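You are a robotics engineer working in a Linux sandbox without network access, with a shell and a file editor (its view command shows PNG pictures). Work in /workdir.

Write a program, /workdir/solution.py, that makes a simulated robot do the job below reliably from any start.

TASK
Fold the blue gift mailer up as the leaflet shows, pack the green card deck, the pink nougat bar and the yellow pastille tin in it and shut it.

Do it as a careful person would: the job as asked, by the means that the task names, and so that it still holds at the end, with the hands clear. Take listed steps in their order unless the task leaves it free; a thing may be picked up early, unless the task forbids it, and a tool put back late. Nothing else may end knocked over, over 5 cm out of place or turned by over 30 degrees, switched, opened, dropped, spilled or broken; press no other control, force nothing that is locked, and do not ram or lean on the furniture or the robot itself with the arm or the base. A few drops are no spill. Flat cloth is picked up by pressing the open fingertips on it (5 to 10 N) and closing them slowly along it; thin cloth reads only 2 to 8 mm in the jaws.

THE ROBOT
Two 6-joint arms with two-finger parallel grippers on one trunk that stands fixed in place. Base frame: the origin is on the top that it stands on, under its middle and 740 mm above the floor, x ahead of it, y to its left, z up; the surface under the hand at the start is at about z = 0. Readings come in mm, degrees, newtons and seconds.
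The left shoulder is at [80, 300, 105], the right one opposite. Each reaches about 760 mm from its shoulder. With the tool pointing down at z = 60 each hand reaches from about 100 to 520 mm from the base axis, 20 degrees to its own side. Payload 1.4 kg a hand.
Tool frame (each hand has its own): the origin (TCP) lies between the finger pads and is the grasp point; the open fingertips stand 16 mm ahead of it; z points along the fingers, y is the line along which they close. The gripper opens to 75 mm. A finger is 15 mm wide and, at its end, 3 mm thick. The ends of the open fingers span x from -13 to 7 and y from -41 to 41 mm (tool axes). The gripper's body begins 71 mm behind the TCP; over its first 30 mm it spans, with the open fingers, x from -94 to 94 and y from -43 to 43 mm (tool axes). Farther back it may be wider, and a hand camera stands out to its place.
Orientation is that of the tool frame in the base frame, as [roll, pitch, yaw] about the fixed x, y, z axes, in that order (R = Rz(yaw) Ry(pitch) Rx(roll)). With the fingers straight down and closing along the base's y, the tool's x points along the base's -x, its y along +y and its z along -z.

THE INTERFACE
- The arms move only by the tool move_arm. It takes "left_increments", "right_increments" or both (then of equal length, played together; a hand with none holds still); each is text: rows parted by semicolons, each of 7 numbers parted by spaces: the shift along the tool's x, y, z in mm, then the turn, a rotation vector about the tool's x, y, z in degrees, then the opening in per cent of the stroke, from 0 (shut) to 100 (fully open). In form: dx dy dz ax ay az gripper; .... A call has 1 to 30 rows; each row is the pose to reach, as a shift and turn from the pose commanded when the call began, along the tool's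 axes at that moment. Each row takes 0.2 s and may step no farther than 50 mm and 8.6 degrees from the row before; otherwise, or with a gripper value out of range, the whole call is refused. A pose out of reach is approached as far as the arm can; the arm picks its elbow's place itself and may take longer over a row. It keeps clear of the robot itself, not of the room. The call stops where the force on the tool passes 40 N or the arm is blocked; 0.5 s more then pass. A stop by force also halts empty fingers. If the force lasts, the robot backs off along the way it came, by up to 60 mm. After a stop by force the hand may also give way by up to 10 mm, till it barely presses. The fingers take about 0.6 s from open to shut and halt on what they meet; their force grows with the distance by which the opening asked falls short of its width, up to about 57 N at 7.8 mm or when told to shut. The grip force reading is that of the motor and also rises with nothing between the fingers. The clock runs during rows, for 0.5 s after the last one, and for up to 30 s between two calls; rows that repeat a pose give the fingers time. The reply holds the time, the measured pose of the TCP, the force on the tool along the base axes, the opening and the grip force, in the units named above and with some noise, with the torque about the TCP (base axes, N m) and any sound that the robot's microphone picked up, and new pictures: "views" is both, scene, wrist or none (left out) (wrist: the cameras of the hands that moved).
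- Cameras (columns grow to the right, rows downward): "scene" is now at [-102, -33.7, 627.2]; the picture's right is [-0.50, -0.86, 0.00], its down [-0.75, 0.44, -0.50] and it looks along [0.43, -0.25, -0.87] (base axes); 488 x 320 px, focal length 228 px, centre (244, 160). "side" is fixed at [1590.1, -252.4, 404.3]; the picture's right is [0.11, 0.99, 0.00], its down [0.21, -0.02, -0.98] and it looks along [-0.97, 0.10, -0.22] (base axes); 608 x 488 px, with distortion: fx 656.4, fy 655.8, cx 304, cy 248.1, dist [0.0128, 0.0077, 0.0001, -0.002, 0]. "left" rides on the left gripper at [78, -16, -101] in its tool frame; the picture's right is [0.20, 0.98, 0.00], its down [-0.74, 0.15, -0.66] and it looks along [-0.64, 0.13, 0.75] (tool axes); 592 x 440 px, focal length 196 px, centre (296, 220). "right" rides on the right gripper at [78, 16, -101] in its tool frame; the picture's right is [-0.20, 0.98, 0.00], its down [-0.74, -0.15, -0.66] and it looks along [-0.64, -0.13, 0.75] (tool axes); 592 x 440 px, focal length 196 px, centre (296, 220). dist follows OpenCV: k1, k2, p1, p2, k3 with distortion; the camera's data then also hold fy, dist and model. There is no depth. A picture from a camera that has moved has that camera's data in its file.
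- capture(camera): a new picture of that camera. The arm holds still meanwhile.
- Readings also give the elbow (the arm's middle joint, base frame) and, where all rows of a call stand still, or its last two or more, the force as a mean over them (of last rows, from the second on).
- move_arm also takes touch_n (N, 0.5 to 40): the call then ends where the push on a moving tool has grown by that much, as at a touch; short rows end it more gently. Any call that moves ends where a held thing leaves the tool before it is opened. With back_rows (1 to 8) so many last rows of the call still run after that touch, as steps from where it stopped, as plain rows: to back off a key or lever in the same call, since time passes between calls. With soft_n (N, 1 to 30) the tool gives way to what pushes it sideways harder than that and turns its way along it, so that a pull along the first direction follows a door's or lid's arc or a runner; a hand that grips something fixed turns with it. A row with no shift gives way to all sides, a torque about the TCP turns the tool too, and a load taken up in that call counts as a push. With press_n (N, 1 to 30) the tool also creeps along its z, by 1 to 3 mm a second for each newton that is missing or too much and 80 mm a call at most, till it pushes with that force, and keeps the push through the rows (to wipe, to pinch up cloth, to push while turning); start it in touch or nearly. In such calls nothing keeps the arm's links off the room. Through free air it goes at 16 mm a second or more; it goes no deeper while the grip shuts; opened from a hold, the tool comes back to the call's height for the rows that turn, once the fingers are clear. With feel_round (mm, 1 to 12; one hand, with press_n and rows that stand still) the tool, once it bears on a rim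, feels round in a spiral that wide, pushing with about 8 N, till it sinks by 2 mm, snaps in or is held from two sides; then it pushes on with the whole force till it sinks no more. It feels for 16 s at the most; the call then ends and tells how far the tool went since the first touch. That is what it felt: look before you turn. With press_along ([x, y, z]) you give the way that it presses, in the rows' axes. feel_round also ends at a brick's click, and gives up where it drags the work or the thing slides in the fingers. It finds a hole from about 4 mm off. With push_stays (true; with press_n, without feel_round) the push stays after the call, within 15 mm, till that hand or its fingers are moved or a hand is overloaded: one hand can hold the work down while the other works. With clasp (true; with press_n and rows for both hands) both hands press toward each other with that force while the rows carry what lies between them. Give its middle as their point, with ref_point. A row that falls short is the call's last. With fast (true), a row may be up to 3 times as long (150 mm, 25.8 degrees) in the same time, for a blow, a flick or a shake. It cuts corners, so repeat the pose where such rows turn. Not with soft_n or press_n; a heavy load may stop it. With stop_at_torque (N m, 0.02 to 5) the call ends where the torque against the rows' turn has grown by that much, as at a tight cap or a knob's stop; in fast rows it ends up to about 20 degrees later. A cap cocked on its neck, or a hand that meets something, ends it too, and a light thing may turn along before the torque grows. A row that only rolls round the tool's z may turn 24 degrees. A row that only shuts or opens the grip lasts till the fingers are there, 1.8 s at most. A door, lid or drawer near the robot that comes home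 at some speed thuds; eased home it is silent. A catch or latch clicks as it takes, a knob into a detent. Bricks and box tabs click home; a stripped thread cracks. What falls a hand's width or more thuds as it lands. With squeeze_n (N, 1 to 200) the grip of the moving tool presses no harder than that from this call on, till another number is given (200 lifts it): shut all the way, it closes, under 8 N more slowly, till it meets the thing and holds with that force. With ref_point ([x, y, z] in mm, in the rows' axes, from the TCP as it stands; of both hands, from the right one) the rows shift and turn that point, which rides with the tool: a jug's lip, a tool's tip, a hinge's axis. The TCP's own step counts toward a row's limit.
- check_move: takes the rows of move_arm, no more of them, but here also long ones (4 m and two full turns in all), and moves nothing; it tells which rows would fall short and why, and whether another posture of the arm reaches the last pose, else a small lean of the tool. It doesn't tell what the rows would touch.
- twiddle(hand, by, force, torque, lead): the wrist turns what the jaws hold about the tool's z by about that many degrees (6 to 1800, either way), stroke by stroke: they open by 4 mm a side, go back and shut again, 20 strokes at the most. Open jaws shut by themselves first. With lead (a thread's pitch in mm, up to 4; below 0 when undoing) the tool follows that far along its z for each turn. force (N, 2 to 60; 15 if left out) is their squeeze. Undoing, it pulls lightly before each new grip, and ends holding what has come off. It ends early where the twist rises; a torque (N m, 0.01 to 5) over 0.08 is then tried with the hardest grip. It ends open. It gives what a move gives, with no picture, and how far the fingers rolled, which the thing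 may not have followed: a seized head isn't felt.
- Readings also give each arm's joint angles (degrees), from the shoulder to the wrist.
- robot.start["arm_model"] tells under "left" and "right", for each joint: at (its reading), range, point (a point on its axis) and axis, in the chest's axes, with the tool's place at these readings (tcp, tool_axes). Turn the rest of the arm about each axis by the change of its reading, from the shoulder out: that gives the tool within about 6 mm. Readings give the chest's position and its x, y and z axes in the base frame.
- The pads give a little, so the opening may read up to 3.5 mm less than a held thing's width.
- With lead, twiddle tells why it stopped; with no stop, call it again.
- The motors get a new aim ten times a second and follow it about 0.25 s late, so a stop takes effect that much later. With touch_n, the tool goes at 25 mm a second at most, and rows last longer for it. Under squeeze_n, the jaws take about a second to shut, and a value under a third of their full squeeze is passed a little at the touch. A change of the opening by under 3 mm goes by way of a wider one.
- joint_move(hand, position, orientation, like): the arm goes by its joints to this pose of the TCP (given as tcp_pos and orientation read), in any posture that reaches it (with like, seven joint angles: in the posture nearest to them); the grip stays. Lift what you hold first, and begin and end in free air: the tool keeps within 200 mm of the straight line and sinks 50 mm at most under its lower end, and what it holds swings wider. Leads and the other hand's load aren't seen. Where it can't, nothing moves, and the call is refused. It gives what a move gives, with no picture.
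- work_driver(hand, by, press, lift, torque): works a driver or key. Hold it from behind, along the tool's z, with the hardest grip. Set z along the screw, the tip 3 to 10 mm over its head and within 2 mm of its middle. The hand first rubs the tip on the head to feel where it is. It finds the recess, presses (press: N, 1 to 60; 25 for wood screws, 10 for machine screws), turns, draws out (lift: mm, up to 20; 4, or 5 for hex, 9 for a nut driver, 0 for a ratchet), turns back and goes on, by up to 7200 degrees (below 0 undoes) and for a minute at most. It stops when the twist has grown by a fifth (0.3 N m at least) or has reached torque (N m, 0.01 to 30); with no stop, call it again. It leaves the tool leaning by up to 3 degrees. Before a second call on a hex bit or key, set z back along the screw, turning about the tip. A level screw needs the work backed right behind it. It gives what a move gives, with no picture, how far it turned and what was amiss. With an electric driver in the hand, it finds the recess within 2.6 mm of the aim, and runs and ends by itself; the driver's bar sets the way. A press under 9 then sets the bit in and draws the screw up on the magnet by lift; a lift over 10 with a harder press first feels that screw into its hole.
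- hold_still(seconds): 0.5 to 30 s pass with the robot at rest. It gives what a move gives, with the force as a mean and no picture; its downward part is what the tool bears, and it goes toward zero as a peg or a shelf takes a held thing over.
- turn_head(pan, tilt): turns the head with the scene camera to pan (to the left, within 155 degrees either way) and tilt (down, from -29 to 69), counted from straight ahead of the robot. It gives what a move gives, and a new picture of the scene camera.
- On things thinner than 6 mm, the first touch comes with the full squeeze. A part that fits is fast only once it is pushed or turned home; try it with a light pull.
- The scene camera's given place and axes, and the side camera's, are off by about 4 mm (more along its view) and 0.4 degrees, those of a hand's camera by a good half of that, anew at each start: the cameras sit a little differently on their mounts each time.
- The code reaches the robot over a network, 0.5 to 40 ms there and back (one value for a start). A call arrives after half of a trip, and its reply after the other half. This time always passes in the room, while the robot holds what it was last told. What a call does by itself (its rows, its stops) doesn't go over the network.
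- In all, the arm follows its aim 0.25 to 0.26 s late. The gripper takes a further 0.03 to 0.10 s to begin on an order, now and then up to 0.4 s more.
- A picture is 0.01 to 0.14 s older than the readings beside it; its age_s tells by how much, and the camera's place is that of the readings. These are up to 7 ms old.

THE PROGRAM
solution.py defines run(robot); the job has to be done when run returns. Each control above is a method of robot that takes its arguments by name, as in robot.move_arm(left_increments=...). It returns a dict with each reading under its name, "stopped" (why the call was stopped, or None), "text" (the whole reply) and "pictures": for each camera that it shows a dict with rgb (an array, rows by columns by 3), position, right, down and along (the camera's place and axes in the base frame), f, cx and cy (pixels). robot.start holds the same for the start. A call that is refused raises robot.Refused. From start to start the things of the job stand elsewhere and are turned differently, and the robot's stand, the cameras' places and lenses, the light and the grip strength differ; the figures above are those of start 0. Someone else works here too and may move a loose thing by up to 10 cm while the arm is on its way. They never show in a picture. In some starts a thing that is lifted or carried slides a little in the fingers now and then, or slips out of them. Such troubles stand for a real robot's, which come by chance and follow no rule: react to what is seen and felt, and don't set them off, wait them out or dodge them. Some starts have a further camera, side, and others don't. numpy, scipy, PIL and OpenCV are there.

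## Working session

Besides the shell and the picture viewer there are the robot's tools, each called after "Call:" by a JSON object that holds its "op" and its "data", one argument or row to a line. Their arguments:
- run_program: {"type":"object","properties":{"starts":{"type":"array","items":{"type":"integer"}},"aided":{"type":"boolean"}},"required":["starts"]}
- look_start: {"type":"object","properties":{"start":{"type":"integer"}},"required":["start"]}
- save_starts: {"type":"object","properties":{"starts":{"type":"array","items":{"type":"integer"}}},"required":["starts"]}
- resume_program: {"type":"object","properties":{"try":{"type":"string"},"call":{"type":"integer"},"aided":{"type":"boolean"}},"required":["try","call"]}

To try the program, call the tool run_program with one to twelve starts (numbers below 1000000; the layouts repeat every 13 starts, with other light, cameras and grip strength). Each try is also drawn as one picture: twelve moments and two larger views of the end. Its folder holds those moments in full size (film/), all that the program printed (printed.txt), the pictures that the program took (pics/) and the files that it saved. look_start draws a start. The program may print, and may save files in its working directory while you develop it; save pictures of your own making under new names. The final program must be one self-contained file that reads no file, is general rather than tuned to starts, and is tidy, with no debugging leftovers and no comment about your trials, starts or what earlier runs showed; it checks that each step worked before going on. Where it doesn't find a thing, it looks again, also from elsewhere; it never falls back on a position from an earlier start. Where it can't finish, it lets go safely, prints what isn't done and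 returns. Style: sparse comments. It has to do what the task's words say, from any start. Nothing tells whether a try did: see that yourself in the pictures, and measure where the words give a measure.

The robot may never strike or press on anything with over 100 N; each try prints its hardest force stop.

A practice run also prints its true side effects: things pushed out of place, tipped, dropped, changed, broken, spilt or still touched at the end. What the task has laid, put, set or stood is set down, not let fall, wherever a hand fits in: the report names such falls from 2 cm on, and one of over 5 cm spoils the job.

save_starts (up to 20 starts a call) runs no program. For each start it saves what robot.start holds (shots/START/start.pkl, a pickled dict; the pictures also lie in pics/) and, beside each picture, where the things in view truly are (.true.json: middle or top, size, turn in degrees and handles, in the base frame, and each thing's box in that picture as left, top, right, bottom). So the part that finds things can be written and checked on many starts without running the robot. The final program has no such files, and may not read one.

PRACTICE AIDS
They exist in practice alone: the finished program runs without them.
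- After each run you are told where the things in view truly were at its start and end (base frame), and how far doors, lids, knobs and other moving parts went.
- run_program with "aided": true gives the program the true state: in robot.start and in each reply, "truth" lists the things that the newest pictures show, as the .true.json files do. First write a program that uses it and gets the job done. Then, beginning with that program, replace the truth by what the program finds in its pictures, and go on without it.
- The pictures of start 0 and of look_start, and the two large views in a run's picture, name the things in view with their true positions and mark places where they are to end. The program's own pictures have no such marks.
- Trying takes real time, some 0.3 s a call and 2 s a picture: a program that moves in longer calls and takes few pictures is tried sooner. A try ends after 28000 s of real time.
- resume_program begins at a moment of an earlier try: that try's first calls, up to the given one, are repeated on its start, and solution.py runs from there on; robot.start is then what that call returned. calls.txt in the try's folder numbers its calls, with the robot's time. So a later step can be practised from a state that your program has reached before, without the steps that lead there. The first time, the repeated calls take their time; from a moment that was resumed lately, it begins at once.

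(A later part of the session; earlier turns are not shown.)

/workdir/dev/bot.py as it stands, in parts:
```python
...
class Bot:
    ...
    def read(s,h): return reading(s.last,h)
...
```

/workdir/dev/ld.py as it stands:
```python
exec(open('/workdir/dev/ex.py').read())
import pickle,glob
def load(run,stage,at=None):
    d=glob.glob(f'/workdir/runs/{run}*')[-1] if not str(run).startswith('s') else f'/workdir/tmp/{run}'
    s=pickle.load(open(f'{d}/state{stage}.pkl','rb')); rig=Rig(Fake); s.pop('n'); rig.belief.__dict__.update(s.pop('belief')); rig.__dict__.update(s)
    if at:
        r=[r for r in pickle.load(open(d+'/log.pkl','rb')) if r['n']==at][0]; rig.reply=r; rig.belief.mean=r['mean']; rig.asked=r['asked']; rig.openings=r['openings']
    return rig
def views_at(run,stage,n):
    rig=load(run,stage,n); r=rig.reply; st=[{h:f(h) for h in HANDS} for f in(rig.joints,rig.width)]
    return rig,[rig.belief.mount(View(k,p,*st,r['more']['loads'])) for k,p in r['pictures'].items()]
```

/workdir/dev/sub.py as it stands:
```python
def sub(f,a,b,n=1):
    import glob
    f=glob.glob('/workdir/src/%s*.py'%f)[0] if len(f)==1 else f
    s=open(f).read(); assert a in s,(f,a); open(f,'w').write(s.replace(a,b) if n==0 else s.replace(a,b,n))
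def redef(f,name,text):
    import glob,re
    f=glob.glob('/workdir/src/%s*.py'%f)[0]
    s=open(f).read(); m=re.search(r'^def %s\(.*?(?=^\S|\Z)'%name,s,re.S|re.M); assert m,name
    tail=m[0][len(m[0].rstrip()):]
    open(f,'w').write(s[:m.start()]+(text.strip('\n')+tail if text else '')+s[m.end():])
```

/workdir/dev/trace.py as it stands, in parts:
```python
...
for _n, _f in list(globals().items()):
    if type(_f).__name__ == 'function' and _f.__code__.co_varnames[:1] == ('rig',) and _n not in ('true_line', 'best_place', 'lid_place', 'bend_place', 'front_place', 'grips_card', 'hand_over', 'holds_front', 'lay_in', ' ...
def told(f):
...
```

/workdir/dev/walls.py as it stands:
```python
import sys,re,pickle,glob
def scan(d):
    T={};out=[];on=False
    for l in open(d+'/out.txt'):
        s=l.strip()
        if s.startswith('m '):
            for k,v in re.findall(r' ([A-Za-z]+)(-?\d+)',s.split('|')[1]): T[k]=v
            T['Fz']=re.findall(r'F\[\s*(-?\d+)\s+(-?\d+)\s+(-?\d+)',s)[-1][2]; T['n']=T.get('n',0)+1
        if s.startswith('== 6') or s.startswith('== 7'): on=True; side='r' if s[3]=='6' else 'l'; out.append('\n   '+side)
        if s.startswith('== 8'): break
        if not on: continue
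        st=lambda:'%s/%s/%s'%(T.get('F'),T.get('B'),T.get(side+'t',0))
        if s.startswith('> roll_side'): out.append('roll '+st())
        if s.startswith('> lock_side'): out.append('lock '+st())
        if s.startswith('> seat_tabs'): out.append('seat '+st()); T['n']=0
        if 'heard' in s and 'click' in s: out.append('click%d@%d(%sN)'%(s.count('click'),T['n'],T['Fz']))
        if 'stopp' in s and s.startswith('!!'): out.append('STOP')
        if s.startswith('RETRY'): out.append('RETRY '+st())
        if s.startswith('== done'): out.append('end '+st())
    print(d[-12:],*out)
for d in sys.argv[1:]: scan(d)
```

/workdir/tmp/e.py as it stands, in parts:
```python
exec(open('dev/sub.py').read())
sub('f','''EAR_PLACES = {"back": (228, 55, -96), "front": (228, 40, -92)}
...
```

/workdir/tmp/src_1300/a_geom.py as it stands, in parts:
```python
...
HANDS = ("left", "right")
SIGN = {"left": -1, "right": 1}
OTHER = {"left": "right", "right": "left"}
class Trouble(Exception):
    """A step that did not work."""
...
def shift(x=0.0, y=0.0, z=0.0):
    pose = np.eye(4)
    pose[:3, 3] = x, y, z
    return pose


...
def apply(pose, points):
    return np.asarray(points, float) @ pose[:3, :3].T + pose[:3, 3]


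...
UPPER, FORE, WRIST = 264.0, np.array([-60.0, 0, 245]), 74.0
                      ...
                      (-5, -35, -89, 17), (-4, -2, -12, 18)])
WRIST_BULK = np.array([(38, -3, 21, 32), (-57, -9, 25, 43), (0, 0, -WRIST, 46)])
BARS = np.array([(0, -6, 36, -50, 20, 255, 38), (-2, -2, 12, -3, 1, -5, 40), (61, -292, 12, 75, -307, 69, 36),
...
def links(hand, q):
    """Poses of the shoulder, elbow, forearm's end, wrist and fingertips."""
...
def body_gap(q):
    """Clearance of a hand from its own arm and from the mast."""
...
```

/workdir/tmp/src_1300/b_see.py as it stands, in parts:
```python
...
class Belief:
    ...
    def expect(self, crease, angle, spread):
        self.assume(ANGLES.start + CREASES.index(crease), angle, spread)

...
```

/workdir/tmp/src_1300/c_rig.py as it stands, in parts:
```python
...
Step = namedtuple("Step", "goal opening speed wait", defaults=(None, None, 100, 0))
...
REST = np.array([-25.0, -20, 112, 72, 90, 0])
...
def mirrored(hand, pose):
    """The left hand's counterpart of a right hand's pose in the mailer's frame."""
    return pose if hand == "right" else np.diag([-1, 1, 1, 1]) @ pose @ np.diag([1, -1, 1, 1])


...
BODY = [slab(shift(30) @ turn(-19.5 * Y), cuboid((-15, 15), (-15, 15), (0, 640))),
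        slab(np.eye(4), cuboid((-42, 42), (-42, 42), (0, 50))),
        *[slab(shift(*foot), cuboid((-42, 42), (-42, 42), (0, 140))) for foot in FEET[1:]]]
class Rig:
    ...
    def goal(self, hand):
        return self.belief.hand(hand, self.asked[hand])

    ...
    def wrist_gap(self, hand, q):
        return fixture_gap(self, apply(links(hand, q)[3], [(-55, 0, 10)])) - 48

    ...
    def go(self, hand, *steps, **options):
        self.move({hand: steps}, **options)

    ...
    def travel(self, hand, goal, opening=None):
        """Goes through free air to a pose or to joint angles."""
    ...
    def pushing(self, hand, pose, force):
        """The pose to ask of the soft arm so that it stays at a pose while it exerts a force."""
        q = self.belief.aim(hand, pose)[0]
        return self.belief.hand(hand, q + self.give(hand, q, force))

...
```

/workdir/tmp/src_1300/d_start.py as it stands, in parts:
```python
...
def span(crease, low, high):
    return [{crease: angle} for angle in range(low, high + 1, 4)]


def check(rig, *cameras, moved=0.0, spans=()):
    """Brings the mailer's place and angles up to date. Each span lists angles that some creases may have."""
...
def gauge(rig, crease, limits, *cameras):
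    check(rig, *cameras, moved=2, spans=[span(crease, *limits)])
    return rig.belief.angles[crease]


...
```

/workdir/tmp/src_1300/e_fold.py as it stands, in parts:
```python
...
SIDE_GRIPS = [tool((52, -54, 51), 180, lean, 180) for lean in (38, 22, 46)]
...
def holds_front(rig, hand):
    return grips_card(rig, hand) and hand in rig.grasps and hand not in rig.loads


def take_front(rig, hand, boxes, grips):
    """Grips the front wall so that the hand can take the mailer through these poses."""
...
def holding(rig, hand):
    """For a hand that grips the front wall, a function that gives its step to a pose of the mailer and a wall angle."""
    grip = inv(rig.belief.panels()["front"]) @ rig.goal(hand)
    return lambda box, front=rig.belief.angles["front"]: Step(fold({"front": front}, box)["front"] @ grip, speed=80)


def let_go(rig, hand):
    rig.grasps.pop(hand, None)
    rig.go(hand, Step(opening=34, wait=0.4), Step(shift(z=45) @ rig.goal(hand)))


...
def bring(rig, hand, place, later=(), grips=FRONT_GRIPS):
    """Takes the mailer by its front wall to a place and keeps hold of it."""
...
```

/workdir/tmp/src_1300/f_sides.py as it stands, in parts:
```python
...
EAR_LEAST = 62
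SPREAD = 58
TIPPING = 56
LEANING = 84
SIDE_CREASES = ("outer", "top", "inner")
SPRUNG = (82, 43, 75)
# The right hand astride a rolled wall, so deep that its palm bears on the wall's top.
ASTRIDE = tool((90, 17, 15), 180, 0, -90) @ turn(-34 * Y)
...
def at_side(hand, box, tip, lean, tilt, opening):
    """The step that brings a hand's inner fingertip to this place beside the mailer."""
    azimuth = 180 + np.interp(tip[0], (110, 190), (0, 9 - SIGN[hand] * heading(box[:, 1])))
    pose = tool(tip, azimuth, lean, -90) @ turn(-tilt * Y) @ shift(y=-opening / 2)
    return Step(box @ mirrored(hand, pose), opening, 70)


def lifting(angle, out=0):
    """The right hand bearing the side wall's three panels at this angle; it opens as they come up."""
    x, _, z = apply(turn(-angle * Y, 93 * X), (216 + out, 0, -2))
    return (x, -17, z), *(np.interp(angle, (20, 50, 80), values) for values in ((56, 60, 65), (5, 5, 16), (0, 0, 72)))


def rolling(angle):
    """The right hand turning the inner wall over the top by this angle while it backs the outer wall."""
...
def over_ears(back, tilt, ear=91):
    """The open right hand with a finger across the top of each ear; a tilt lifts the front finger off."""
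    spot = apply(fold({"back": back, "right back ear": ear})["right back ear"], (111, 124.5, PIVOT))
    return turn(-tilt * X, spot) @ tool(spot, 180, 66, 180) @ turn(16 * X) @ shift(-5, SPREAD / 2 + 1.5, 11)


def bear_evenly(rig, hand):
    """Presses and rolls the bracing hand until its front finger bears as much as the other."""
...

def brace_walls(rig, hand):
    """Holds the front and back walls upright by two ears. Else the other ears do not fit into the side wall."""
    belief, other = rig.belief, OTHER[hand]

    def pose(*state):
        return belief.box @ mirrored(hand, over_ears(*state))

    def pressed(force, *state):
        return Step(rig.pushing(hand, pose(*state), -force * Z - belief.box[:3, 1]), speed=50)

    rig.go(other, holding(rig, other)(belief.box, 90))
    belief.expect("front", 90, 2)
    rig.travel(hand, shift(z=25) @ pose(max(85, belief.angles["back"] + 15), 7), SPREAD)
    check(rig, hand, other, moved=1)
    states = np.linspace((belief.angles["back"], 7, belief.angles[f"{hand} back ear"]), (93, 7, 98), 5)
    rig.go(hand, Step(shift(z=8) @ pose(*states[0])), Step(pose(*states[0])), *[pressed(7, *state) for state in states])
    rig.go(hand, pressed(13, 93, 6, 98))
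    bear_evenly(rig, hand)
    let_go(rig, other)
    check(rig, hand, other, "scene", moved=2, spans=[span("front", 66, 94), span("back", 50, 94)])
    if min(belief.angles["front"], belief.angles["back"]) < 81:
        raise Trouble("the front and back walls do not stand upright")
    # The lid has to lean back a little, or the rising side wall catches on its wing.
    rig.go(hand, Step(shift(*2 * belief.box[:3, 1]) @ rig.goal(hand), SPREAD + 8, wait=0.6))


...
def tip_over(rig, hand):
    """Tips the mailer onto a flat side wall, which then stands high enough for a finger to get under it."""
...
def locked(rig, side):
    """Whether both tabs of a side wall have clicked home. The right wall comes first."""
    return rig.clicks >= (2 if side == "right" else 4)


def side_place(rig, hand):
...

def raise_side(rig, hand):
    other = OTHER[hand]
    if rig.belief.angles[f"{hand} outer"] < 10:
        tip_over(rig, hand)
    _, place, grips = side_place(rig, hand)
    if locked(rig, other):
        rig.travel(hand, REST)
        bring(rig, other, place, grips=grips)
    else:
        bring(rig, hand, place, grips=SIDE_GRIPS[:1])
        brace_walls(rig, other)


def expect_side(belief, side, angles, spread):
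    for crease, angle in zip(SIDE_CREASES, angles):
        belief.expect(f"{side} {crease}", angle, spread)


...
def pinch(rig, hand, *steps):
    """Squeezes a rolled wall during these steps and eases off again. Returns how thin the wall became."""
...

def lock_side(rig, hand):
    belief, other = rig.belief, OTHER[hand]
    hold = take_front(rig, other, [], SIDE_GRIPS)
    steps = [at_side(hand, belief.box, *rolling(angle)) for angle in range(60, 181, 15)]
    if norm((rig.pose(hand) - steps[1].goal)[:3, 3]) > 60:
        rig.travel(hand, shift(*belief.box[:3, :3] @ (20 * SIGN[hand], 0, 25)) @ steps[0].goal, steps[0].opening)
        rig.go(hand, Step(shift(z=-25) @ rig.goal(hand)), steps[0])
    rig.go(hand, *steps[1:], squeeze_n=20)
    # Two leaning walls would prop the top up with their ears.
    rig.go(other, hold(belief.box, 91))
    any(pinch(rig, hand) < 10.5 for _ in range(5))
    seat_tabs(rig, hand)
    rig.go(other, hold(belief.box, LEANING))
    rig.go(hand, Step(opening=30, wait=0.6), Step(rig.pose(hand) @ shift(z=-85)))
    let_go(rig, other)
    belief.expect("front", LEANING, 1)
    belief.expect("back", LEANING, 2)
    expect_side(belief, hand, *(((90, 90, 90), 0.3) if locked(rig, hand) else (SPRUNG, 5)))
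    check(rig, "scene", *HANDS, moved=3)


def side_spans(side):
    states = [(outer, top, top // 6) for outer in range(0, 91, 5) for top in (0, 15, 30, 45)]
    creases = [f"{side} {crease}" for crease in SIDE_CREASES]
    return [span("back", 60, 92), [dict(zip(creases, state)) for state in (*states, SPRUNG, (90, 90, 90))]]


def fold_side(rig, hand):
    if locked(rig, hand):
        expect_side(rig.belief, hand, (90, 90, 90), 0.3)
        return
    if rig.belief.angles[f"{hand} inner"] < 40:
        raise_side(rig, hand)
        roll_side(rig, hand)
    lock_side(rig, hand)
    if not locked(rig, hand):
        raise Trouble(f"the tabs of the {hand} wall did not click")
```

```bash
cd /workdir && cat > tmp/e1.py <<'E'
exec(open('dev/sub.py').read())
sub('f','SPREAD = 58','SPREAD = 64')
sub('f','SPRUNG = (82, 43, 75)','SPRUNG = (65, 41, 71)\nPUSHES = (12, 18, 23, 27)')
redef('f','brace_walls','''
def draw_back_wall(rig, hand):
    """Draws the back wall upright with one finger on its ear."""
    belief = rig.belief

    def pose(*state):
        return belief.box @ mirrored(hand, over_ears(*state))

    def pressed(force, *state):
        return Step(rig.pushing(hand, pose(*state), -force * Z - belief.box[:3, 1]), speed=50)

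    rig.travel(hand, shift(z=25) @ pose(max(85, belief.angles["back"] + 15), 7), SPREAD)
    check(rig, *HANDS, moved=1)
    states = np.linspace((belief.angles["back"], 7, belief.angles[f"{hand} back ear"]), (93, 7, 98), 5)
    rig.go(hand, Step(shift(z=8) @ pose(*states[0])), Step(pose(*states[0])), *[pressed(7, *state) for state in states])
    rig.go(hand, pressed(13, 93, 6, 98))


def brace_walls(rig, hand):
    """Holds the front and back walls upright by two ears. Else the other ears do not fit into the side wall."""
    belief, other = rig.belief, OTHER[hand]
    rig.go(other, holding(rig, other)(belief.box, 90))
    belief.expect("front", 90, 2)
    draw_back_wall(rig, hand)
    bear_evenly(rig, hand)
    let_go(rig, other)
    check(rig, hand, other, "scene", moved=2, spans=[span("front", 66, 94), span("back", 50, 94)])
    if min(belief.angles["front"], belief.angles["back"]) < 81:
        raise Trouble("the front and back walls do not stand upright")
    # The lid has to lean back a little, or the rising side wall catches on its wing.
    rig.go(hand, Step(shift(*belief.box[:3, 1]) @ rig.goal(hand), SPREAD + 5, wait=0.6))


def lift_brace(rig, hand):
    lifted = shift(z=12) @ rig.pose(hand)
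    rig.go(hand, Step(lifted, speed=40), Step(lifted @ shift(-30, 0, -40)))
''')
redef('f','raise_side','''
def set_up_side(rig, hand, braced):
    """Puts the mailer where a hand can fold its side wall. The other hand braces the walls or holds the front one."""
    other = OTHER[hand]
    if rig.belief.angles[f"{hand} outer"] < 10:
        tip_over(rig, hand)
    _, place, grips = side_place(rig, hand)
    if braced:
        bring(rig, hand, place, grips=SIDE_GRIPS[:1])
        brace_walls(rig, other)
    else:
        rig.travel(hand, REST)
        bring(rig, other, place, grips=grips)
''')
redef('f','roll_side','''
def stand_side(rig, hand, braced):
    belief = rig.belief
    under = max(4, belief.angles[f"{hand} outer"] - 9)
    rig.travel(hand, at_side(hand, belief.box, *lifting(under, 45)).goal, 0)
    steps = [at_side(hand, belief.box, *place)
             for place in (*map(lifting, np.linspace(under, 90, 8)), *map(rolling, (30, 45, 60)))]
    for index, step in enumerate(steps):
        if braced:
            bear_evenly(rig, OTHER[hand])
        rig.go(hand, step, squeeze_n=20)
        if index > 4 and SIGN[hand] * rig.force(hand) @ belief.box[:3, 0] > 9:
            rig.go(hand, *steps[index::-1])
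            raise Trouble(f"the {hand} wall caught on something")


def catch_side(rig, hand):
    """Stands a side wall up again that has sprung half open."""
    step, box = at_side(hand, rig.belief.box, *rolling(60)), rig.belief.box
    rig.travel(hand, shift(*box[:3, :3] @ (65 * SIGN[hand], 0, -8)) @ step.goal, step.opening)
    rig.go(hand, step, squeeze_n=20)


def roll_side(rig, hand, braced):
    """Folds a standing side wall over the ears."""
    for angles in np.arange(75, 181, 15).reshape(4, 2):
        if braced:
            with contextlib.suppress(Trouble):
                bear_evenly(rig, OTHER[hand])
        rig.go(hand, *[at_side(hand, rig.belief.box, *rolling(angle)) for angle in angles])
    expect_side(rig.belief, hand, (90, 70, 105), 3)
''')
redef('f','seat_tabs','''
def bear_on_top(rig, hand):
    """Pinches a rolled wall thin and lowers the palm onto it. Returns the hand's pose there."""
    box = rig.belief.box
    any(pinch(rig, hand) < 10.5 for _ in range(5))
    pose = box @ shift((inv(box) @ rig.pose(hand))[0, 3] - 90 * SIGN[hand]) @ mirrored(hand, ASTRIDE)
    with contextlib.suppress(Trouble):
        rig.go(hand, Step(shift(z=7) @ pose, speed=40))
        idle = min(2, rig.force(hand)[2])
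        for depth in range(-2, 11, 3):
            rig.go(hand, Step(rig.pushing(hand, shift(z=-depth) @ pose, -6 * Z), speed=40))
            if rig.force(hand)[2] > idle + 6:
                break
    return pose


def seat_tabs(rig, hand, pose, forces):
    """Presses a rolled wall down with the palm while pinches lead its tabs into their slots."""
    push = 6
    for force in forces:
        seated, pose[2, 3] = locked(rig, hand), rig.pose(hand)[2, 3]
        push = min(force + 4, push + force - rig.force(hand)[2])
        pinch(rig, hand, Step(rig.pushing(hand, pose, -push * Z), speed=15))
        if seated and force > 15:
            break
''')
redef('f','lock_side','''
def lock_side(rig, hand):
    """Clicks a rolled wall's tabs home. A leaning front or back wall props its top up with an ear."""
    belief, other, pose = rig.belief, OTHER[hand], None
    if not holds_front(rig, other):
        pose = bear_on_top(rig, hand)
        seat_tabs(rig, hand, pose, PUSHES)
        with contextlib.suppress(Trouble):
            rig.go(hand, Step(rig.pushing(hand, pose, -6 * Z), 0, 40, wait=1))
        lift_brace(rig, other)
        if not locked(rig, hand):
            gauge(rig, "front", (66, 94), other, "scene")
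    if not locked(rig, hand):
        hold = take_front(rig, other, [], SIDE_GRIPS)
        rig.go(other, hold(belief.box, 91))
        seat_tabs(rig, hand, bear_on_top(rig, hand) if pose is None else pose, (*PUSHES, *[29, 24] * 4))
    with contextlib.suppress(Trouble):
        rig.go(hand, Step(shift(z=3) @ rig.pose(hand), 14, 40))
    if holds_front(rig, other):
        rig.go(other, hold(belief.box, LEANING))
        let_go(rig, other)
    rig.go(hand, Step(opening=30, wait=0.6), Step(rig.pose(hand) @ shift(z=-85)))
    belief.expect("front", LEANING + 1, 2)
    belief.expect("back", LEANING, 2)
    if locked(rig, hand):
        expect_side(belief, hand, (90, 90, 90), 0.3)
        check(rig, "scene", *HANDS, moved=3)
''')
redef('f','side_spans','''
def side_spans(side):
    states = [(outer, top, top // 6) for outer in range(0, 91, 5) for top in (0, 15, 30, 45)]
    sprung = [(outer, 41, 71) for outer in range(45, 91, 5)]
    creases = [f"{side} {crease}" for crease in SIDE_CREASES]
    return [span("back", 50, 92), [dict(zip(creases, state)) for state in (*states, *sprung, (90, 90, 90))]]
''')
redef('f','fold_side','''
def fold_side(rig, hand):
    belief, other = rig.belief, OTHER[hand]
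    if locked(rig, hand):
        expect_side(belief, hand, (90, 90, 90), 0.3)
        return
    sprung, first = belief.angles[f"{hand} inner"] > 40, not locked(rig, other)
    braced = first and not sprung
    set_up_side(rig, hand, braced)
    if sprung:
        catch_side(rig, hand)
    else:
        stand_side(rig, hand, braced)
    roll_side(rig, hand, braced)
    if first and sprung:
        pinch(rig, hand)
        let_go(rig, other)
        gauge(rig, "back", (50, 94), other, "scene")
        draw_back_wall(rig, other)
    lock_side(rig, hand)
    if not locked(rig, hand):
        raise Trouble(f"the tabs of the {hand} wall did not click")
''')
sub('f','SPRUNG = (65, 41, 71)\n','')
E
python tmp/e1.py && grep -n "SPRUNG\|raise_side" src/*.py dev/trace.py; cat batch; ls tmp | grep '^s[0-9]' | tr '\n' ' '; ls tmp/s2 | grep sim | tr '\n' ' '
```

```text
#!/bin/bash
# batch "args" seeds... : replica runs, two at a time, from a frozen copy of src
a=$1; shift
printf '%s\n' "$@" | xargs -P2 -I{} sh -c "./rs {} $a >tmp/b{}.log 2>&1"
s0 s1 s10 s11 s12 s2 s3 s3b s4 s5 s6 s7 s8 s9 sim1.pkl sim10.pkl sim11.pkl sim12.pkl sim13.pkl sim14.pkl sim15.pkl sim16.pkl sim17.pkl sim2.pkl sim3.pkl sim4.pkl sim5.pkl sim6.pkl sim7.pkl sim8.pkl sim9.pkl 
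```

```bash
cd /workdir && (./batch "6 7 tries=2 moves=1" 2 4 > /dev/null 2>&1 &) ; for s in 66 67; do echo "=== $s"; awk '/> fold_front/{f=1} f{print} /^== done 1/{exit}' runs/084_start$s/out.txt | grep -v '^ *fit' | sed -E 's/ +/ /g' | cut -c1-200 | grep -v '^ m.*o0.0' | head -34; done
```

```text
=== 66
> fold_front call 77 t180
 !! 87 the l 
 m 87 t202 l d[1 1 1] F[4 3 2] o43.9 | 212 87 2 -83 0
 !! 89 the l 
 m 89 t203 l d[-1 3 2] F[0 2 2] o43.9 | 212 87 2 -83 0
 !! 90 the l 
 m 90 t204 l d[1 7 4] F[-2 4 10] o43.8 | 212 87 2 -83 0
 !! 91 stopp stopped in row 21 (left hand): the arm was blocked (forearm on the robot's body); the commanded pose is now the measured one the l 
 m 91 t209 l d[-1 12 2] F[1 3 3] o43.9 | 212 88 2 -83 0
RETRY ['raise_front:1489', 'fold_front:1469'] a move ended early: stopped in row 21 (left hand): the arm was blocked (forearm on the robot's body); the commanded pose is now the measured one box [214.
> recover call 91 t209
 !! 92 the l 
 m 92 t211 l d[ 5 20 3] F[ 2 3 -1] o58.9 | 212 88 2 -83 0
 !! 93 the l 
 > measure_afresh (..) call 93 t213
 !! 97 the l 
 m 97 t219 l d[-5 7 17] F[ 0 0 -1] o58.9 | 212 87 2 -83 0
 > measure_afresh (..) call 100 t224
near [209. 83. 0. -79.] 1s ease 19
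near [209. 87. 0. -85.] 39s ease 18
> slide [209. 87. 0. -85.] call 103 t224
> fold_front call 117 t275
 m 127 t296 l d[1 0 0] F[ 0 0 -1] o43.8 | 210 90 2 -84 0
 m 129 t298 l d[0 1 0] F[0 0 0] o43.8 | 210 90 2 -84 0
 m 130 t298 l d[1 1 2] F[0 1 8] o43.7 | 210 90 2 -84 0
 m 131 t299 l d[2 2 5] F[-5 1 20] o43.5 | 210 90 2 -84 0
 !! 132 the l 
 m 132 t306 l d[ 0 1 -1] F[1 0 0] o43.8 | 212 90 2 -84 0
 !! 133 left row 1 (row 1: meet the robot's body; short by 8.0 mm and 3.0 degrees)
 m 133 t307 l d[ -4 0 -15] F[1 0 1] o43.8 | 212 90 2 -84 0
 !! 134 left row 1 (row 1: meet the robot's body; short by 4.0 mm and 2.0 degrees)
 m 134 t308 l d[ -4 0 -15] F[ 0 -1 0] o43.8 | 212 90 2 -84 0
 m 135 t310 l d[ 0 -3 1] F[ 0 0 -1] o43.8 | 212 90 2 -84 0
 > gauge front (0,40) left call 135 t310
=== 67
> fold_front call 65 t142
 !! 75 the l 
 m 75 t164 l d[1 0 0] F[1 0 2] o43.5 | 210 82 2 -83 0
 !! 77 the l 
 m 77 t165 l d[ 1 -2 1] F[1 1 2] o43.5 | 210 82 2 -83 0
 !! 78 the l 
 m 78 t166 l d[ 1 -1 3] F[2 2 8] o43.5 | 210 82 2 -83 0
 !! 79 stopp stopped in row 20 (left hand): the arm was blocked (forearm on the robot's body); the commanded pose is now the measured one the l 
 m 79 t171 l d[-17 -3 -5] F[1 4 3] o43.5 | 213 85 2 -85 0
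RETRY ['raise_front:1489', 'fold_front:1469'] a move ended early: stopped in row 20 (left hand): the arm was blocked (forearm on the robot's body); the commanded pose is now the measured one box [213.
> recover call 79 t171
 !! 80 the l 
 m 80 t172 l d[ 4 15 0] F[ 0 0 -1] o58.5 | 213 85 2 -85 0
 > measure_afresh (..) call 81 t174
 m 85 t181 l d[-5 8 24] F[-1 -2 -3] o58.5 | 212 84 2 -85 0
 > measure_afresh (..) call 88 t187
near [213. 36. 0. -79.] 2s ease 19
near [260. 148. 0. -62.] 36s ease 18
> pick green card deck .. call 91 t187
 m 92 t220 l d[-2 -1 1] F[-1 0 0] o74.5 | 212 84 2 -85 0
 m 94 t225 l d[-1 0 -1] F[-1 0 -2] o56.4 | 212 84 2 -85 0
< pick left
> set_down left [ 291. 405. 5. -150.] [ 291. 405. 55. -150.] 16 call 94 t225
 m 95 t228 l d[ 0 -1 -1] F[-2 -2 -2] o56.4 | 212 84 2 -85 0
 m 96 t229 l d[0 0 2] F[ 2 1 10] o56.4 | 212 84 2 -85 0
 m 97 t231 l d[ 0 -1 -1] F[ 0 -1 -1] o73.4 | 212 84 2 -85 0
< set_down True
> slide [260. 148. 0. -62.] call 97 t231
> fold_front call 111 t255
 m 121 t278 l d[ 0 -1 0] F[ 0 -2 1] o44.5 | 257 148 2 -65 0
 m 123 t279 l d[1 0 2] F[-1 0 0] o44.5 | 257 148 2 -65 0
 m 124 t280 l d[1 0 2] F[-1 -1 5] o44.5 | 257 148 2 -65 0
 m 125 t280 l d[1 1 4] F[-2 1 13] o44.2 | 257 148 2 -65 0
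 m 126 t287 l d[-9 -7 -5] F[-2 -1 -2] o44.5 | 261 151 3 -67 1 F12
```

```bash
cd /workdir && python - <<'E'
import pickle,numpy as np,glob
for s,ns in ((66,(87,90,91,97,127,132,133)),(67,(75,79))):
    L={r['n']:r for r in pickle.load(open(f'/workdir/runs/084_start{s}/log.pkl','rb'))}
    for n in ns:
        r=L[n]; print(s,n,[k+'='+str(v) for k,v in r.items() if 'leant' in k], np.round(r['left_joint angles']), r['asked']['left'].round())
E
grep -c "!! [0-9]* the [lr]" runs/08[34]*/out.txt | grep -v ':0' | tr '\n' ' '; for s in 65 66 67 68 69 70 71 72 73 74 76; do echo -n "$s: "; awk '/> fold_front/{f=1} f&&/o4[34]/{print $4,$(NF-4),$(NF-3),$(NF-1);exit}' runs/084_start$s/out.txt; done
```

```text
66 87 ['the left forearm leant on something, up to 14 N='] [ 97. -12.   0. 135.  64.  90. -68.] [ 97. -12. 135.  64.  90. -69.]
66 90 ['the left forearm leant on something, up to 16 N='] [ 95. -10.   0. 139.  58.  89. -70.] [ 95. -10. 140.  56.  89. -71.]
66 91 ['the left forearm leant on something, up to 44 N='] [ 97.  -9.   0. 138.  65.  98. -72.] [105. -21. 149.  53. 107. -70.]
66 97 ['the left forearm leant on something, up to 7 N='] [-25. -22.   0. 109.  74.  92.  -0.] [-25. -20. 112.  72.  90.   0.]
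66 127 [] [ 97. -13.   0. 135.  65.  90. -70.] [ 97. -13. 136.  64.  90. -70.]
66 132 ['the left forearm leant on something, up to 30 N='] [105. -22.   0. 149.  54. 107. -69.] [105. -23. 150.  54. 107. -71.]
66 133 [] [105. -22.   0. 149.  54. 107. -69.] [103. -21. 145.  61. 106. -77.]
67 75 ['the left forearm leant on something, up to 6 N='] [ 95. -10.   0. 133.  63.  89. -74.] [ 95. -10. 133.  63.  89. -74.]
67 79 ['the left forearm leant on something, up to 46 N='] [ 94.  -8.   0. 136.  60.  90. -81.] [103. -19. 147.  52. 106. -75.]
runs/083_start53/out.txt:1 runs/083_start57/out.txt:1 runs/083_start63/out.txt:1 runs/083_start64/out.txt:3 runs/084_start66/out.txt:7 runs/084_start67/out.txt:4 runs/084_start72/out.txt:2 65: r 303 -52 -108
66: l 212 87 -83
67: l 210 82 -83
68: r 291 82 -108
69: l 285 294 -138
70: r 296 -84 -113
71: r 301 63 -103
72: r 292 -66 -109
73: r 326 -50 -118
74: r 299 85 -101
76: l 279 314 -131
```

```bash
cd /workdir && ls runs/084_start66/film | head -20; python - <<'E'
import pickle,numpy as np,glob
for d in sorted(glob.glob('/workdir/runs/0[78]*/log.pkl')):
    try: L=pickle.load(open(d,'rb'))
    except: continue
    for r in L:
        k=[k for k in r if 'leant' in k]
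        if k:
            h=k[0].split()[1]; print(d[14:25],r['n'],k[0].replace('leant on something, up to',''),np.delete(np.round(r[h+'_joint angles']),2),np.delete(np.round(r[('left' if h=='right' else 'right')+'_joint angles']),2), r.get('head pan, tilt'))
E
```

```text
00_0s.png
01_20s.png
02_27s.png
03_48s.png
04_99s.png
05_152s.png
06_180s.png
07_224s.png
08_275s.png
09_384s.png
10_433s.png
11_456s.png
083_start53 136 the left forearm  31 N [104. -22. 150.  53. 105. -70.] [ 51.  24. 107.  27.  71.  52.] [0.1, 62.1]
083_start57 231 the right upper arm  7 N [-12. -36. 160.  15.  33.  32.] [ 21.  22. 115.  29.  40. 117.] [-0.1, 62.0]
083_start63 287 the right forearm  9 N [ 76.  30.  84.  55. 129.  82.] [ 18. -38. 143.  64.  70. -80.] [0.0, 62.1]
083_start63 288 the right forearm  9 N [ 76.  30.  84.  55. 129.  82.] [ 18. -38. 143.  64.  70. -80.] [0.0, 62.1]
083_start63 289 the right forearm  5 N [ 76.  30.  84.  55. 129.  82.] [ 18. -38. 143.  64.  70. -80.] [0.0, 62.1]
083_start63 290 the right forearm  15 N [ 76.  30.  83.  56. 129.  82.] [ 18. -38. 143.  64.  70. -79.] [0.0, 62.1]
083_start63 291 the right forearm  12 N [ 76.  30.  83.  56. 129.  82.] [ 18. -38. 143.  64.  70. -79.] [0.0, 62.1]
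083_start63 292 the right forearm  13 N [ 76.  30.  83.  56. 129.  82.] [ 18. -38. 143.  64.  70. -79.] [0.0, 62.1]
083_start63 293 the right forearm  11 N [ 83.  30.  69.  75. 129.  89.] [ 18. -38. 143.  64.  69. -80.] [0.0, 62.1]
083_start64 112 the right upper arm  6 N [ 55. -25. 132.  40.  90. -17.] [-25. -20. 112.  72.  90.   0.] [0.0, 62.0]
083_start64 250 the right upper arm  7 N [-14. -29. 158.  13.  30.  39.] [ 21.  18. 119.  18.  39. 118.] [0.0, 62.0]
083_start64 251 the right upper arm  16 N [ -6. -34. 162.   2.  38.  53.] [ 21.  18. 119.  18.  39. 118.] [0.0, 62.0]
084_start66 87 the left forearm  14 N [ 97. -12. 135.  64.  90. -68.] [50. 35. 89. 44. 64. 24.] [0.1, 61.9]
084_start66 89 the left forearm  12 N [ 95. -11. 138.  59.  90. -70.] [50. 35. 89. 44. 64. 24.] [0.1, 61.9]
084_start66 90 the left forearm  16 N [ 95. -10. 139.  58.  89. -70.] [50. 35. 89. 44. 64. 24.] [0.1, 61.9]
084_start66 91 the left forearm  44 N [ 97.  -9. 138.  65.  98. -72.] [50. 35. 89. 44. 62. 25.] [0.1, 61.9]
084_start66 92 the left forearm  15 N [ 98. -10. 129.  80.  99. -70.] [50. 35. 89. 44. 63. 25.] [0.1, 61.9]
084_start66 93 the left forearm  5 N [ 98. -10. 129.  80.  98. -70.] [48. 31. 85. 53. 63. 21.] [0.1, 61.9]
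084_start66 97 the left forearm  7 N [-25. -22. 109.  74.  92.  -0.] [48. 32. 85. 54. 63. 21.] [0.1, 61.9]
084_start66 132 the left forearm  30 N [105. -22. 149.  54. 107. -69.] [50. 35. 90. 44. 64. 26.] [0.1, 61.9]
084_start66 144 the left forearm  33 N [104. -22. 149.  53. 104. -69.] [50. 35. 90. 43. 64. 26.] [0.1, 61.9]
084_start66 195 the left forearm  11 N [102. -22. 149.  53. 103. -69.] [51. 37. 85. 46. 64. 25.] [0.1, 61.9]
084_start67 75 the left forearm  6 N [ 95. -10. 133.  63.  89. -74.] [50. 35. 89. 46. 63. 20.] [0.0, 62.0]
084_start67 77 the left forearm  13 N [ 94.  -8. 136.  58.  89. -75.] [50. 35. 89. 46. 63. 20.] [0.0, 62.0]
084_start67 78 the left forearm  20 N [ 93.  -8. 137.  56.  88. -75.] [50. 35. 89. 46. 63. 20.] [0.0, 62.0]
084_start67 79 the left forearm  46 N [ 94.  -8. 136.  60.  90. -81.] [50. 34. 89. 45. 62. 21.] [0.0, 62.0]
084_start67 80 the left forearm  12 N [ 94. -10. 127.  74.  92. -80.] [50. 34. 89. 45. 62. 21.] [0.0, 62.0]
084_start72 41 the left forearm  10 N [106.  -9. 125.  84.  85.  40.] [-25. -20. 112.  72.  90.  -0.] [-0.1, 61.9]
084_start72 42 the left forearm  13 N [132.   6. 112.  67.  88.  40.] [-25. -20. 112.  72.  90.  -0.] [-0.1, 61.9]
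084_start72 196 the right upper arm  11 N [ 76. -41. 151.  38. 101.  78.] [ 53. -37. 149.  34.  72. -38.] [-0.1, 61.9]
```

```bash
cd /workdir && grep -n "def fixture_gap" -A8 src/d_start.py; cat > tmp/wg.py <<'E'
exec(open('/workdir/dev/ld.py').read())
rig=load('084_start66',1); rig.fixtures=list(BODY[:2])
rows=[]
for d in sorted(glob.glob('/workdir/runs/0[4-8]*/log.pkl')):
    try: L=pickle.load(open(d,'rb'))
    except: continue
    last={}
    for r in L:
        for h in HANDS:
            q=np.delete(r[h+'_joint angles'],2)
            if h in last and abs(last[h]-q).max()<.3: continue
            last[h]=q
            k=[k for k in r if 'leant' in k and h in k and 'fore' in k]
            g=rig.wrist_gap(h,q)
            if g<22:
                w=links(h,q)[3]; m=inv(w)@BODY[0][0]; 
                pts=apply(m,[(x,y,z) for x in(-15,15) for y in(-15,15) for z in range(-320,320,3)]); p=pts[norm(pts-(-55,0,10),axis=1).argmin()]
                rows.append((round(g,1),d[14:25],r['n'],h[0],bool(k),q.round().tolist(),p.round().tolist()))
rows.sort()
for r in rows[:45]: print(*r)
print(len(rows))
E
python tmp/wg.py
```

```text
201:def fixture_gap(rig, points):
202-    return min([norm(np.maximum(abs(apply(inv(pose), points)) - half, 0), axis=1).min()
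203-                for pose, half in rig.fixtures[len(BODY):]], default=np.inf)
204-
205-
206-def feet_gap(points):
207-    return norm((points - FEET[:, None])[..., :2], axis=2).min()
208-
209-
0
```

```bash
cd /workdir && cat > tmp/wg.py <<'E'
exec(open('/workdir/dev/ld.py').read())
rows=[]
M=apply(BODY[0][0],[(x,y,z) for x in(-15,0,15) for y in(-15,0,15) for z in range(-320,320,4)])
for d in sorted(glob.glob('/workdir/runs/0[5-8]*/log.pkl')):
    try: L=pickle.load(open(d,'rb'))
    except: continue
    last={}
    for r in L:
        for h in HANDS:
            q=np.delete(r[h+'_joint angles'],2)
            if h in last and abs(last[h]-q).max()<.3: continue
            last[h]=q
            k=[k for k in r if 'leant' in k and h in k and 'fore' in k]
            pts=apply(inv(links(h,q)[3]),M); n=norm(pts-(-55,0,10),axis=1)
            if n.min()<85: rows.append((round(n.min(),1),d[14:25],r['n'],h[0],bool(k),q.round().astype(int).tolist(),pts[n.argmin()].round().astype(int).tolist(),round(body_gap(q))))
rows.sort()
for r in rows[:42]: print(*r)
print(len(rows))
E
python tmp/wg.py
```

```text
48.9 079_start39 39 l False [119, -12, 126, 64, 88, -53] [-97, 24, 11] -5
50.0 079_start39 33 l False [119, -12, 126, 65, 88, -53] [-98, 25, 10] -4
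50.0 084_start72 41 l True [106, -9, 125, 84, 85, 40] [-103, -5, -3] 10
51.5 083_start60 49 l False [100, -12, 140, 54, 90, 100] [-101, -21, 19] 10
51.7 079_start39 32 l False [122, -10, 125, 64, 91, -56] [-89, 38, 4] 1
53.0 084_start72 36 l False [102, -13, 140, 54, 89, 102] [-105, -14, 19] 10
53.9 079_start39 30 l False [122, -11, 126, 65, 91, -56] [-91, 39, 6] 3
53.9 083_start57 36 l False [100, -12, 140, 55, 92, 102] [-104, -22, 17] 12
57.1 084_start70 36 l False [101, -13, 142, 55, 92, 103] [-110, -16, 15] 14
57.1 084_start73 359 l False [116, -12, 129, 71, 98, -49] [-105, 27, 2] 4
58.4 083_start64 390 l False [125, -8, 123, 62, 89, -56] [-75, 54, 1] 9
58.6 084_start69 43 r False [99, -15, 141, 52, 89, 101] [-105, 27, 24] 16
59.5 084_start71 14 l False [96, -1, 117, 79, 113, 17] [-61, -57, 28] 16
60.2 083_start64 388 l False [125, -9, 123, 63, 89, -55] [-78, 55, 0] 11
60.4 083_start52 38 l False [123, -11, 126, 64, 91, -54] [-91, 48, 3] 10
60.6 079_start39 31 l False [122, -6, 134, 52, 91, -55] [-80, 54, 0] 12
60.7 083_start52 36 l False [124, -10, 126, 65, 91, -54] [-90, 49, 4] 10
60.9 084_start66 91 l True [97, -9, 138, 65, 98, -72] [-106, -34, 10] 22
61.4 083_start64 39 l False [125, -7, 123, 62, 89, -55] [-73, 57, -2] 13
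61.5 084_start67 78 l True [93, -8, 137, 56, 88, -75] [-86, -51, 25] 22
61.5 084_start73 36 l False [125, -7, 123, 66, 89, -55] [-78, 55, -4] 13
61.7 084_start72 37 l False [102, -17, 131, 67, 89, 102] [-108, -29, 24] 19
62.1 083_start61 69 l False [110, -15, 141, 55, 86, -67] [-112, 25, 9] 11
62.3 083_start61 70 l False [110, -14, 142, 54, 86, -66] [-111, 28, 8] 10
62.3 084_start67 77 l True [94, -8, 136, 58, 89, -75] [-88, -51, 25] 22
62.4 084_start67 79 l True [94, -8, 136, 60, 90, -81] [-90, -49, 25] 23
62.5 083_start60 48 l False [100, -16, 131, 67, 90, 99] [-103, -38, 24] 21
62.5 084_start72 35 l False [102, -17, 131, 67, 89, 101] [-108, -30, 24] 20
62.9 083_start55 71 l False [106, -18, 142, 54, 88, -69] [-117, 6, 17] 15
63.0 083_start60 50 l False [100, -16, 131, 67, 90, 99] [-104, -37, 23] 21
63.0 083_start64 37 l False [126, -8, 124, 62, 89, -54] [-75, 59, -1] 14
63.0 084_start66 90 l True [95, -10, 139, 58, 89, -70] [-101, -42, 19] 24
63.1 084_start73 38 l False [125, -7, 124, 65, 89, -56] [-78, 58, -1] 14
63.2 083_start55 72 l False [106, -17, 143, 53, 87, -69] [-118, 7, 17] 15
63.2 083_start61 67 l False [111, -17, 138, 61, 86, -66] [-114, 24, 7] 12
63.6 084_start67 75 l True [95, -10, 133, 63, 89, -74] [-90, -51, 24] 24
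63.8 084_start66 89 l True [95, -11, 138, 59, 90, -70] [-101, -43, 20] 24
64.2 084_start66 87 l True [97, -12, 135, 64, 90, -68] [-102, -42, 21] 24
64.5 083_start57 37 l False [100, -16, 132, 68, 92, 102] [-106, -37, 21] 23
64.9 084_start65 45 l False [126, -7, 123, 64, 91, -51] [-73, 61, -5] 16
65.3 083_start57 35 l False [100, -16, 131, 68, 92, 102] [-107, -38, 21] 24
65.3 084_start66 130 l False [95, -11, 140, 57, 89, -72] [-104, -42, 20] 26
168
```

```bash
cd /workdir && python - <<'E'
exec(open('dev/sub.py').read())
sub('a','WRIST_BULK = np.array([(38, -3, 21, 32), (-57, -9, 25, 43), (0, 0, -WRIST, 46)])','WRIST_BULK = np.array([(38, -3, 21, 32), (-57, -9, 25, 43), (-78, 30, 18, 30), (-78, 2, 8, 24), (0, 0, -WRIST, 46)])')
E
sed -i 's/^rows.sort()/rows.sort(key=lambda r:r[-1])/; s/rows\[:42\]/rows[:30]/' tmp/wg.py; python tmp/wg.py; ./sum 2 4; python dev/walls.py tmp/s2 tmp/s4
```

```text
59.5 084_start71 14 l False [96, -1, 117, 79, 113, 17] [-61, -57, 28] -10
51.5 083_start60 49 l False [100, -12, 140, 54, 90, 100] [-101, -21, 19] -9
53.9 083_start57 36 l False [100, -12, 140, 55, 92, 102] [-104, -22, 17] -7
61.5 084_start67 78 l True [93, -8, 137, 56, 88, -75] [-86, -51, 25] -7
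62.3 084_start67 77 l True [94, -8, 136, 58, 89, -75] [-88, -51, 25] -6
48.9 079_start39 39 l False [119, -12, 126, 64, 88, -53] [-97, 24, 11] -5
63.6 084_start67 75 l True [95, -10, 133, 63, 89, -74] [-90, -51, 24] -5
62.4 084_start67 79 l True [94, -8, 136, 60, 90, -81] [-90, -49, 25] -5
53.0 084_start72 36 l False [102, -13, 140, 54, 89, 102] [-105, -14, 19] -5
50.0 079_start39 33 l False [119, -12, 126, 65, 88, -53] [-98, 25, 10] -4
58.6 084_start69 43 r False [99, -15, 141, 52, 89, 101] [-105, 27, 24] -4
62.5 083_start60 48 l False [100, -16, 131, 67, 90, 99] [-103, -38, 24] -3
63.0 084_start66 90 l True [95, -10, 139, 58, 89, -70] [-101, -42, 19] -3
63.0 083_start60 50 l False [100, -16, 131, 67, 90, 99] [-104, -37, 23] -2
64.2 084_start66 87 l True [97, -12, 135, 64, 90, -68] [-102, -42, 21] -2
63.8 084_start66 89 l True [95, -11, 138, 59, 90, -70] [-101, -43, 20] -2
60.9 084_start66 91 l True [97, -9, 138, 65, 98, -72] [-106, -34, 10] -2
66.7 083_start58 14 l False [94, -1, 117, 78, 113, 16] [-71, -62, 28] -1
62.5 084_start72 35 l False [102, -17, 131, 67, 89, 101] [-108, -30, 24] -1
61.7 084_start72 37 l False [102, -17, 131, 67, 89, 102] [-108, -29, 24] -1
65.3 083_start57 35 l False [100, -16, 131, 68, 92, 102] [-107, -38, 21] 0
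64.5 083_start57 37 l False [100, -16, 132, 68, 92, 102] [-106, -37, 21] 0
65.3 084_start66 130 l False [95, -11, 140, 57, 89, -72] [-104, -42, 20] 0
57.1 084_start70 36 l False [101, -13, 142, 55, 92, 103] [-110, -16, 15] 0
51.7 079_start39 32 l False [122, -10, 125, 64, 91, -56] [-89, 38, 4] 1
66.2 084_start66 127 l False [97, -13, 135, 65, 90, -70] [-105, -42, 22] 1
65.5 084_start66 137 l False [98, -14, 136, 64, 91, -70] [-107, -38, 20] 1
50.0 084_start72 41 l True [106, -9, 125, 84, 85, 40] [-103, -5, -3] 1
68.5 083_start53 134 l False [94, -11, 140, 57, 89, -72] [-103, -47, 25] 2
66.4 084_start72 364 l False [101, -18, 130, 69, 89, 101] [-111, -34, 23] 2
168
2: 6 call 280 t420 cpu20 FAILED ['run:75', 'carry_out:94', '<lambda>:22', 'fold_side:354', 'lock_side:319'] UnboundLocalError("cannot access local variable 'hold' where it is not associated with a value")
   RETRY [fold_side:354, lock_side:319] cannot access local variable hold where it is not associated with a value
4:  
   RETRY [fold_side:354, lock_side:311, gauge:82, check:77] the mailer is not as it should be
tmp/s2 
   r roll 86/90/54 click2@36(1N) lock 86/90/90 seat 86/90/90 end 86/85/90 
   l roll 86/85/53 click2@34(4N) lock 86/85/90 RETRY 86/85/90
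tmp/s4 
   r roll 86/89/0 lock 86/89/0 seat 86/85/0 RETRY 88/71/0
```

```bash
cd /workdir && python - <<'E'
exec(open('dev/sub.py').read())
sub('f','''        hold = take_front(rig, other, [], SIDE_GRIPS)
        rig.go(other, hold(belief.box, 91))
''','''        rig.go(other, take_front(rig, other, [], SIDE_GRIPS)(belief.box, 91))
        belief.expect("front", 91, 1)
''')
sub('f','rig.go(other, hold(belief.box, LEANING))','rig.go(other, holding(rig, other)(belief.box, LEANING))')
E
awk '/> brace_walls/{f=1} f{print} /RETRY/{exit}' tmp/s4/out.txt | grep -v '^ *fit' | sed -E 's/ +/ /g' | cut -c1-150 | head -36; grep "near" tmp/s4/out.txt
```

```text
 > brace_walls left call 245 t413
 m 246 t414 r d[2 0 1] F[ 0 -1 2] o2.9 | 239 127 2 -98 0 F89
 > draw_back_wall left call 246 t414
 m 247 t418 l d[0 1 0] F[-2 -2 0] o64.0 | 238 126 2 -98 0
 m 250 t421 l d[11 -8 13] F[ 2 1 10] o64.1 | 238 127 2 -98 0 B89 lbe96 rbe80 ro14
 m 251 t421 l d[ 15 -14 21] F[ 2 1 15] o64.1 | 239 127 2 -98 0 ro12
 hits {'Rfin-front': 6, 'Lfin-left back ear': 15}
 m 252 t422 l d[ 14 -14 20] F[ 0 2 12] o64.1 | 240 128 2 -97 0 ro9
 m 253 t423 l d[ 14 -14 21] F[ 0 -1 14] o64.1 | 241 129 2 -97 0
 m 254 t424 l d[ 13 -14 20] F[ 1 0 13] o64.2 | 241 129 2 -97 0 lfe83
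 m 255 t424 l d[ 12 -14 21] F[ 1 -2 12] o64.2 | 240 129 2 -97 0 lfe81 ro11
 m 256 t425 l d[ 11 -14 21] F[ 2 0 16] o64.0 | 239 129 2 -97 0 ro14
 m 257 t426 l d[ 10 -15 22] F[ 2 0 16] o63.9 | 238 129 2 -97 0 ro15
 m 258 t427 r d[0 1 0] F[2 0 0] o34.0 | 238 129 2 -97 0 ro13
 m 262 t429 l d[ 8 -15 22] F[ 0 0 13] o69.0 | 238 129 2 -98 0 F86 lfe83 ro17
 hits {'Lfin-left back ear': 15, 'Rfin-front': 9, 'Lfin-left front ear': 10}
> stand_side right True call 262 t429
 m 263 t432 r d[1 0 0] F[ 0 0 -1] o0.0 | 238 130 2 -98 0 ro13
 m 264 t434 r d[0 0 1] F[0 1 1] o0.0 | 239 130 2 -98 0 F88
 m 265 t435 r d[0 0 0] F[-1 2 0] o0.0 | 239 130 2 -98 0 ro11
 m 266 t435 r d[1 0 0] F[1 0 0] o0.0 | 239 130 2 -98 0 ro14
 m 267 t436 r d[-1 -1 -1] F[ 1 1 -2] o0.0 | 238 130 2 -98 0
 m 268 t437 r d[0 0 0] F[-1 0 -2] o20.0 | 239 130 2 -98 0
 m 269 t438 r d[ 0 -1 -1] F[0 0 0] o45.4 | 239 130 2 -98 0 ro12
 m 270 t439 r d[0 0 0] F[ 1 -1 1] o70.7 | 239 130 2 -98 0 ro14
 m 271 t440 l d[ 8 -15 23] F[ 3 0 19] o69.0 | 238 129 2 -98 0 lfe85 lbe93 ro16
 m 272 t441 r d[-1 -1 -1] F[0 2 1] o72.0 | 238 129 2 -98 0 ro19
 m 273 t442 r d[ 0 -1 -2] F[-2 1 0] o72.1 | 238 129 2 -98 0 ro21
 m 274 t443 r d[0 0 1] F[ 0 -2 -1] o71.9 | 238 129 2 -98 0 lbe92 rfe89
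 m 275 t444 r d[0 0 0] F[-1 0 0] o70.7 | 238 129 2 -98 0 F86
 hits {'Lfin-left back ear': 11, 'Lfin-left front ear': 12}
> roll_side right True call 275 t444
 m 276 t446 r d[1 0 0] F[1 0 0] o65.6 | 238 129 2 -98 0
 m 277 t448 r d[-1 2 1] F[ 3 0 -1] o56.7 | 238 128 2 -98 0
 m 278 t449 r d[0 4 1] F[ 0 -1 -2] o35.6 | 238 128 2 -98 0 lbe90 rfe91
 m 279 t450 r d[0 5 1] F[1 2 2] o8.9 | 238 128 2 -98 0 rfe93 ro19
  near [204.  30.   0. -99.] 2s ease 29
 near [232. 126.   0. -98.] 27s ease 4
 near [ 243.  120.    0. -102.] 26s ease 3
```

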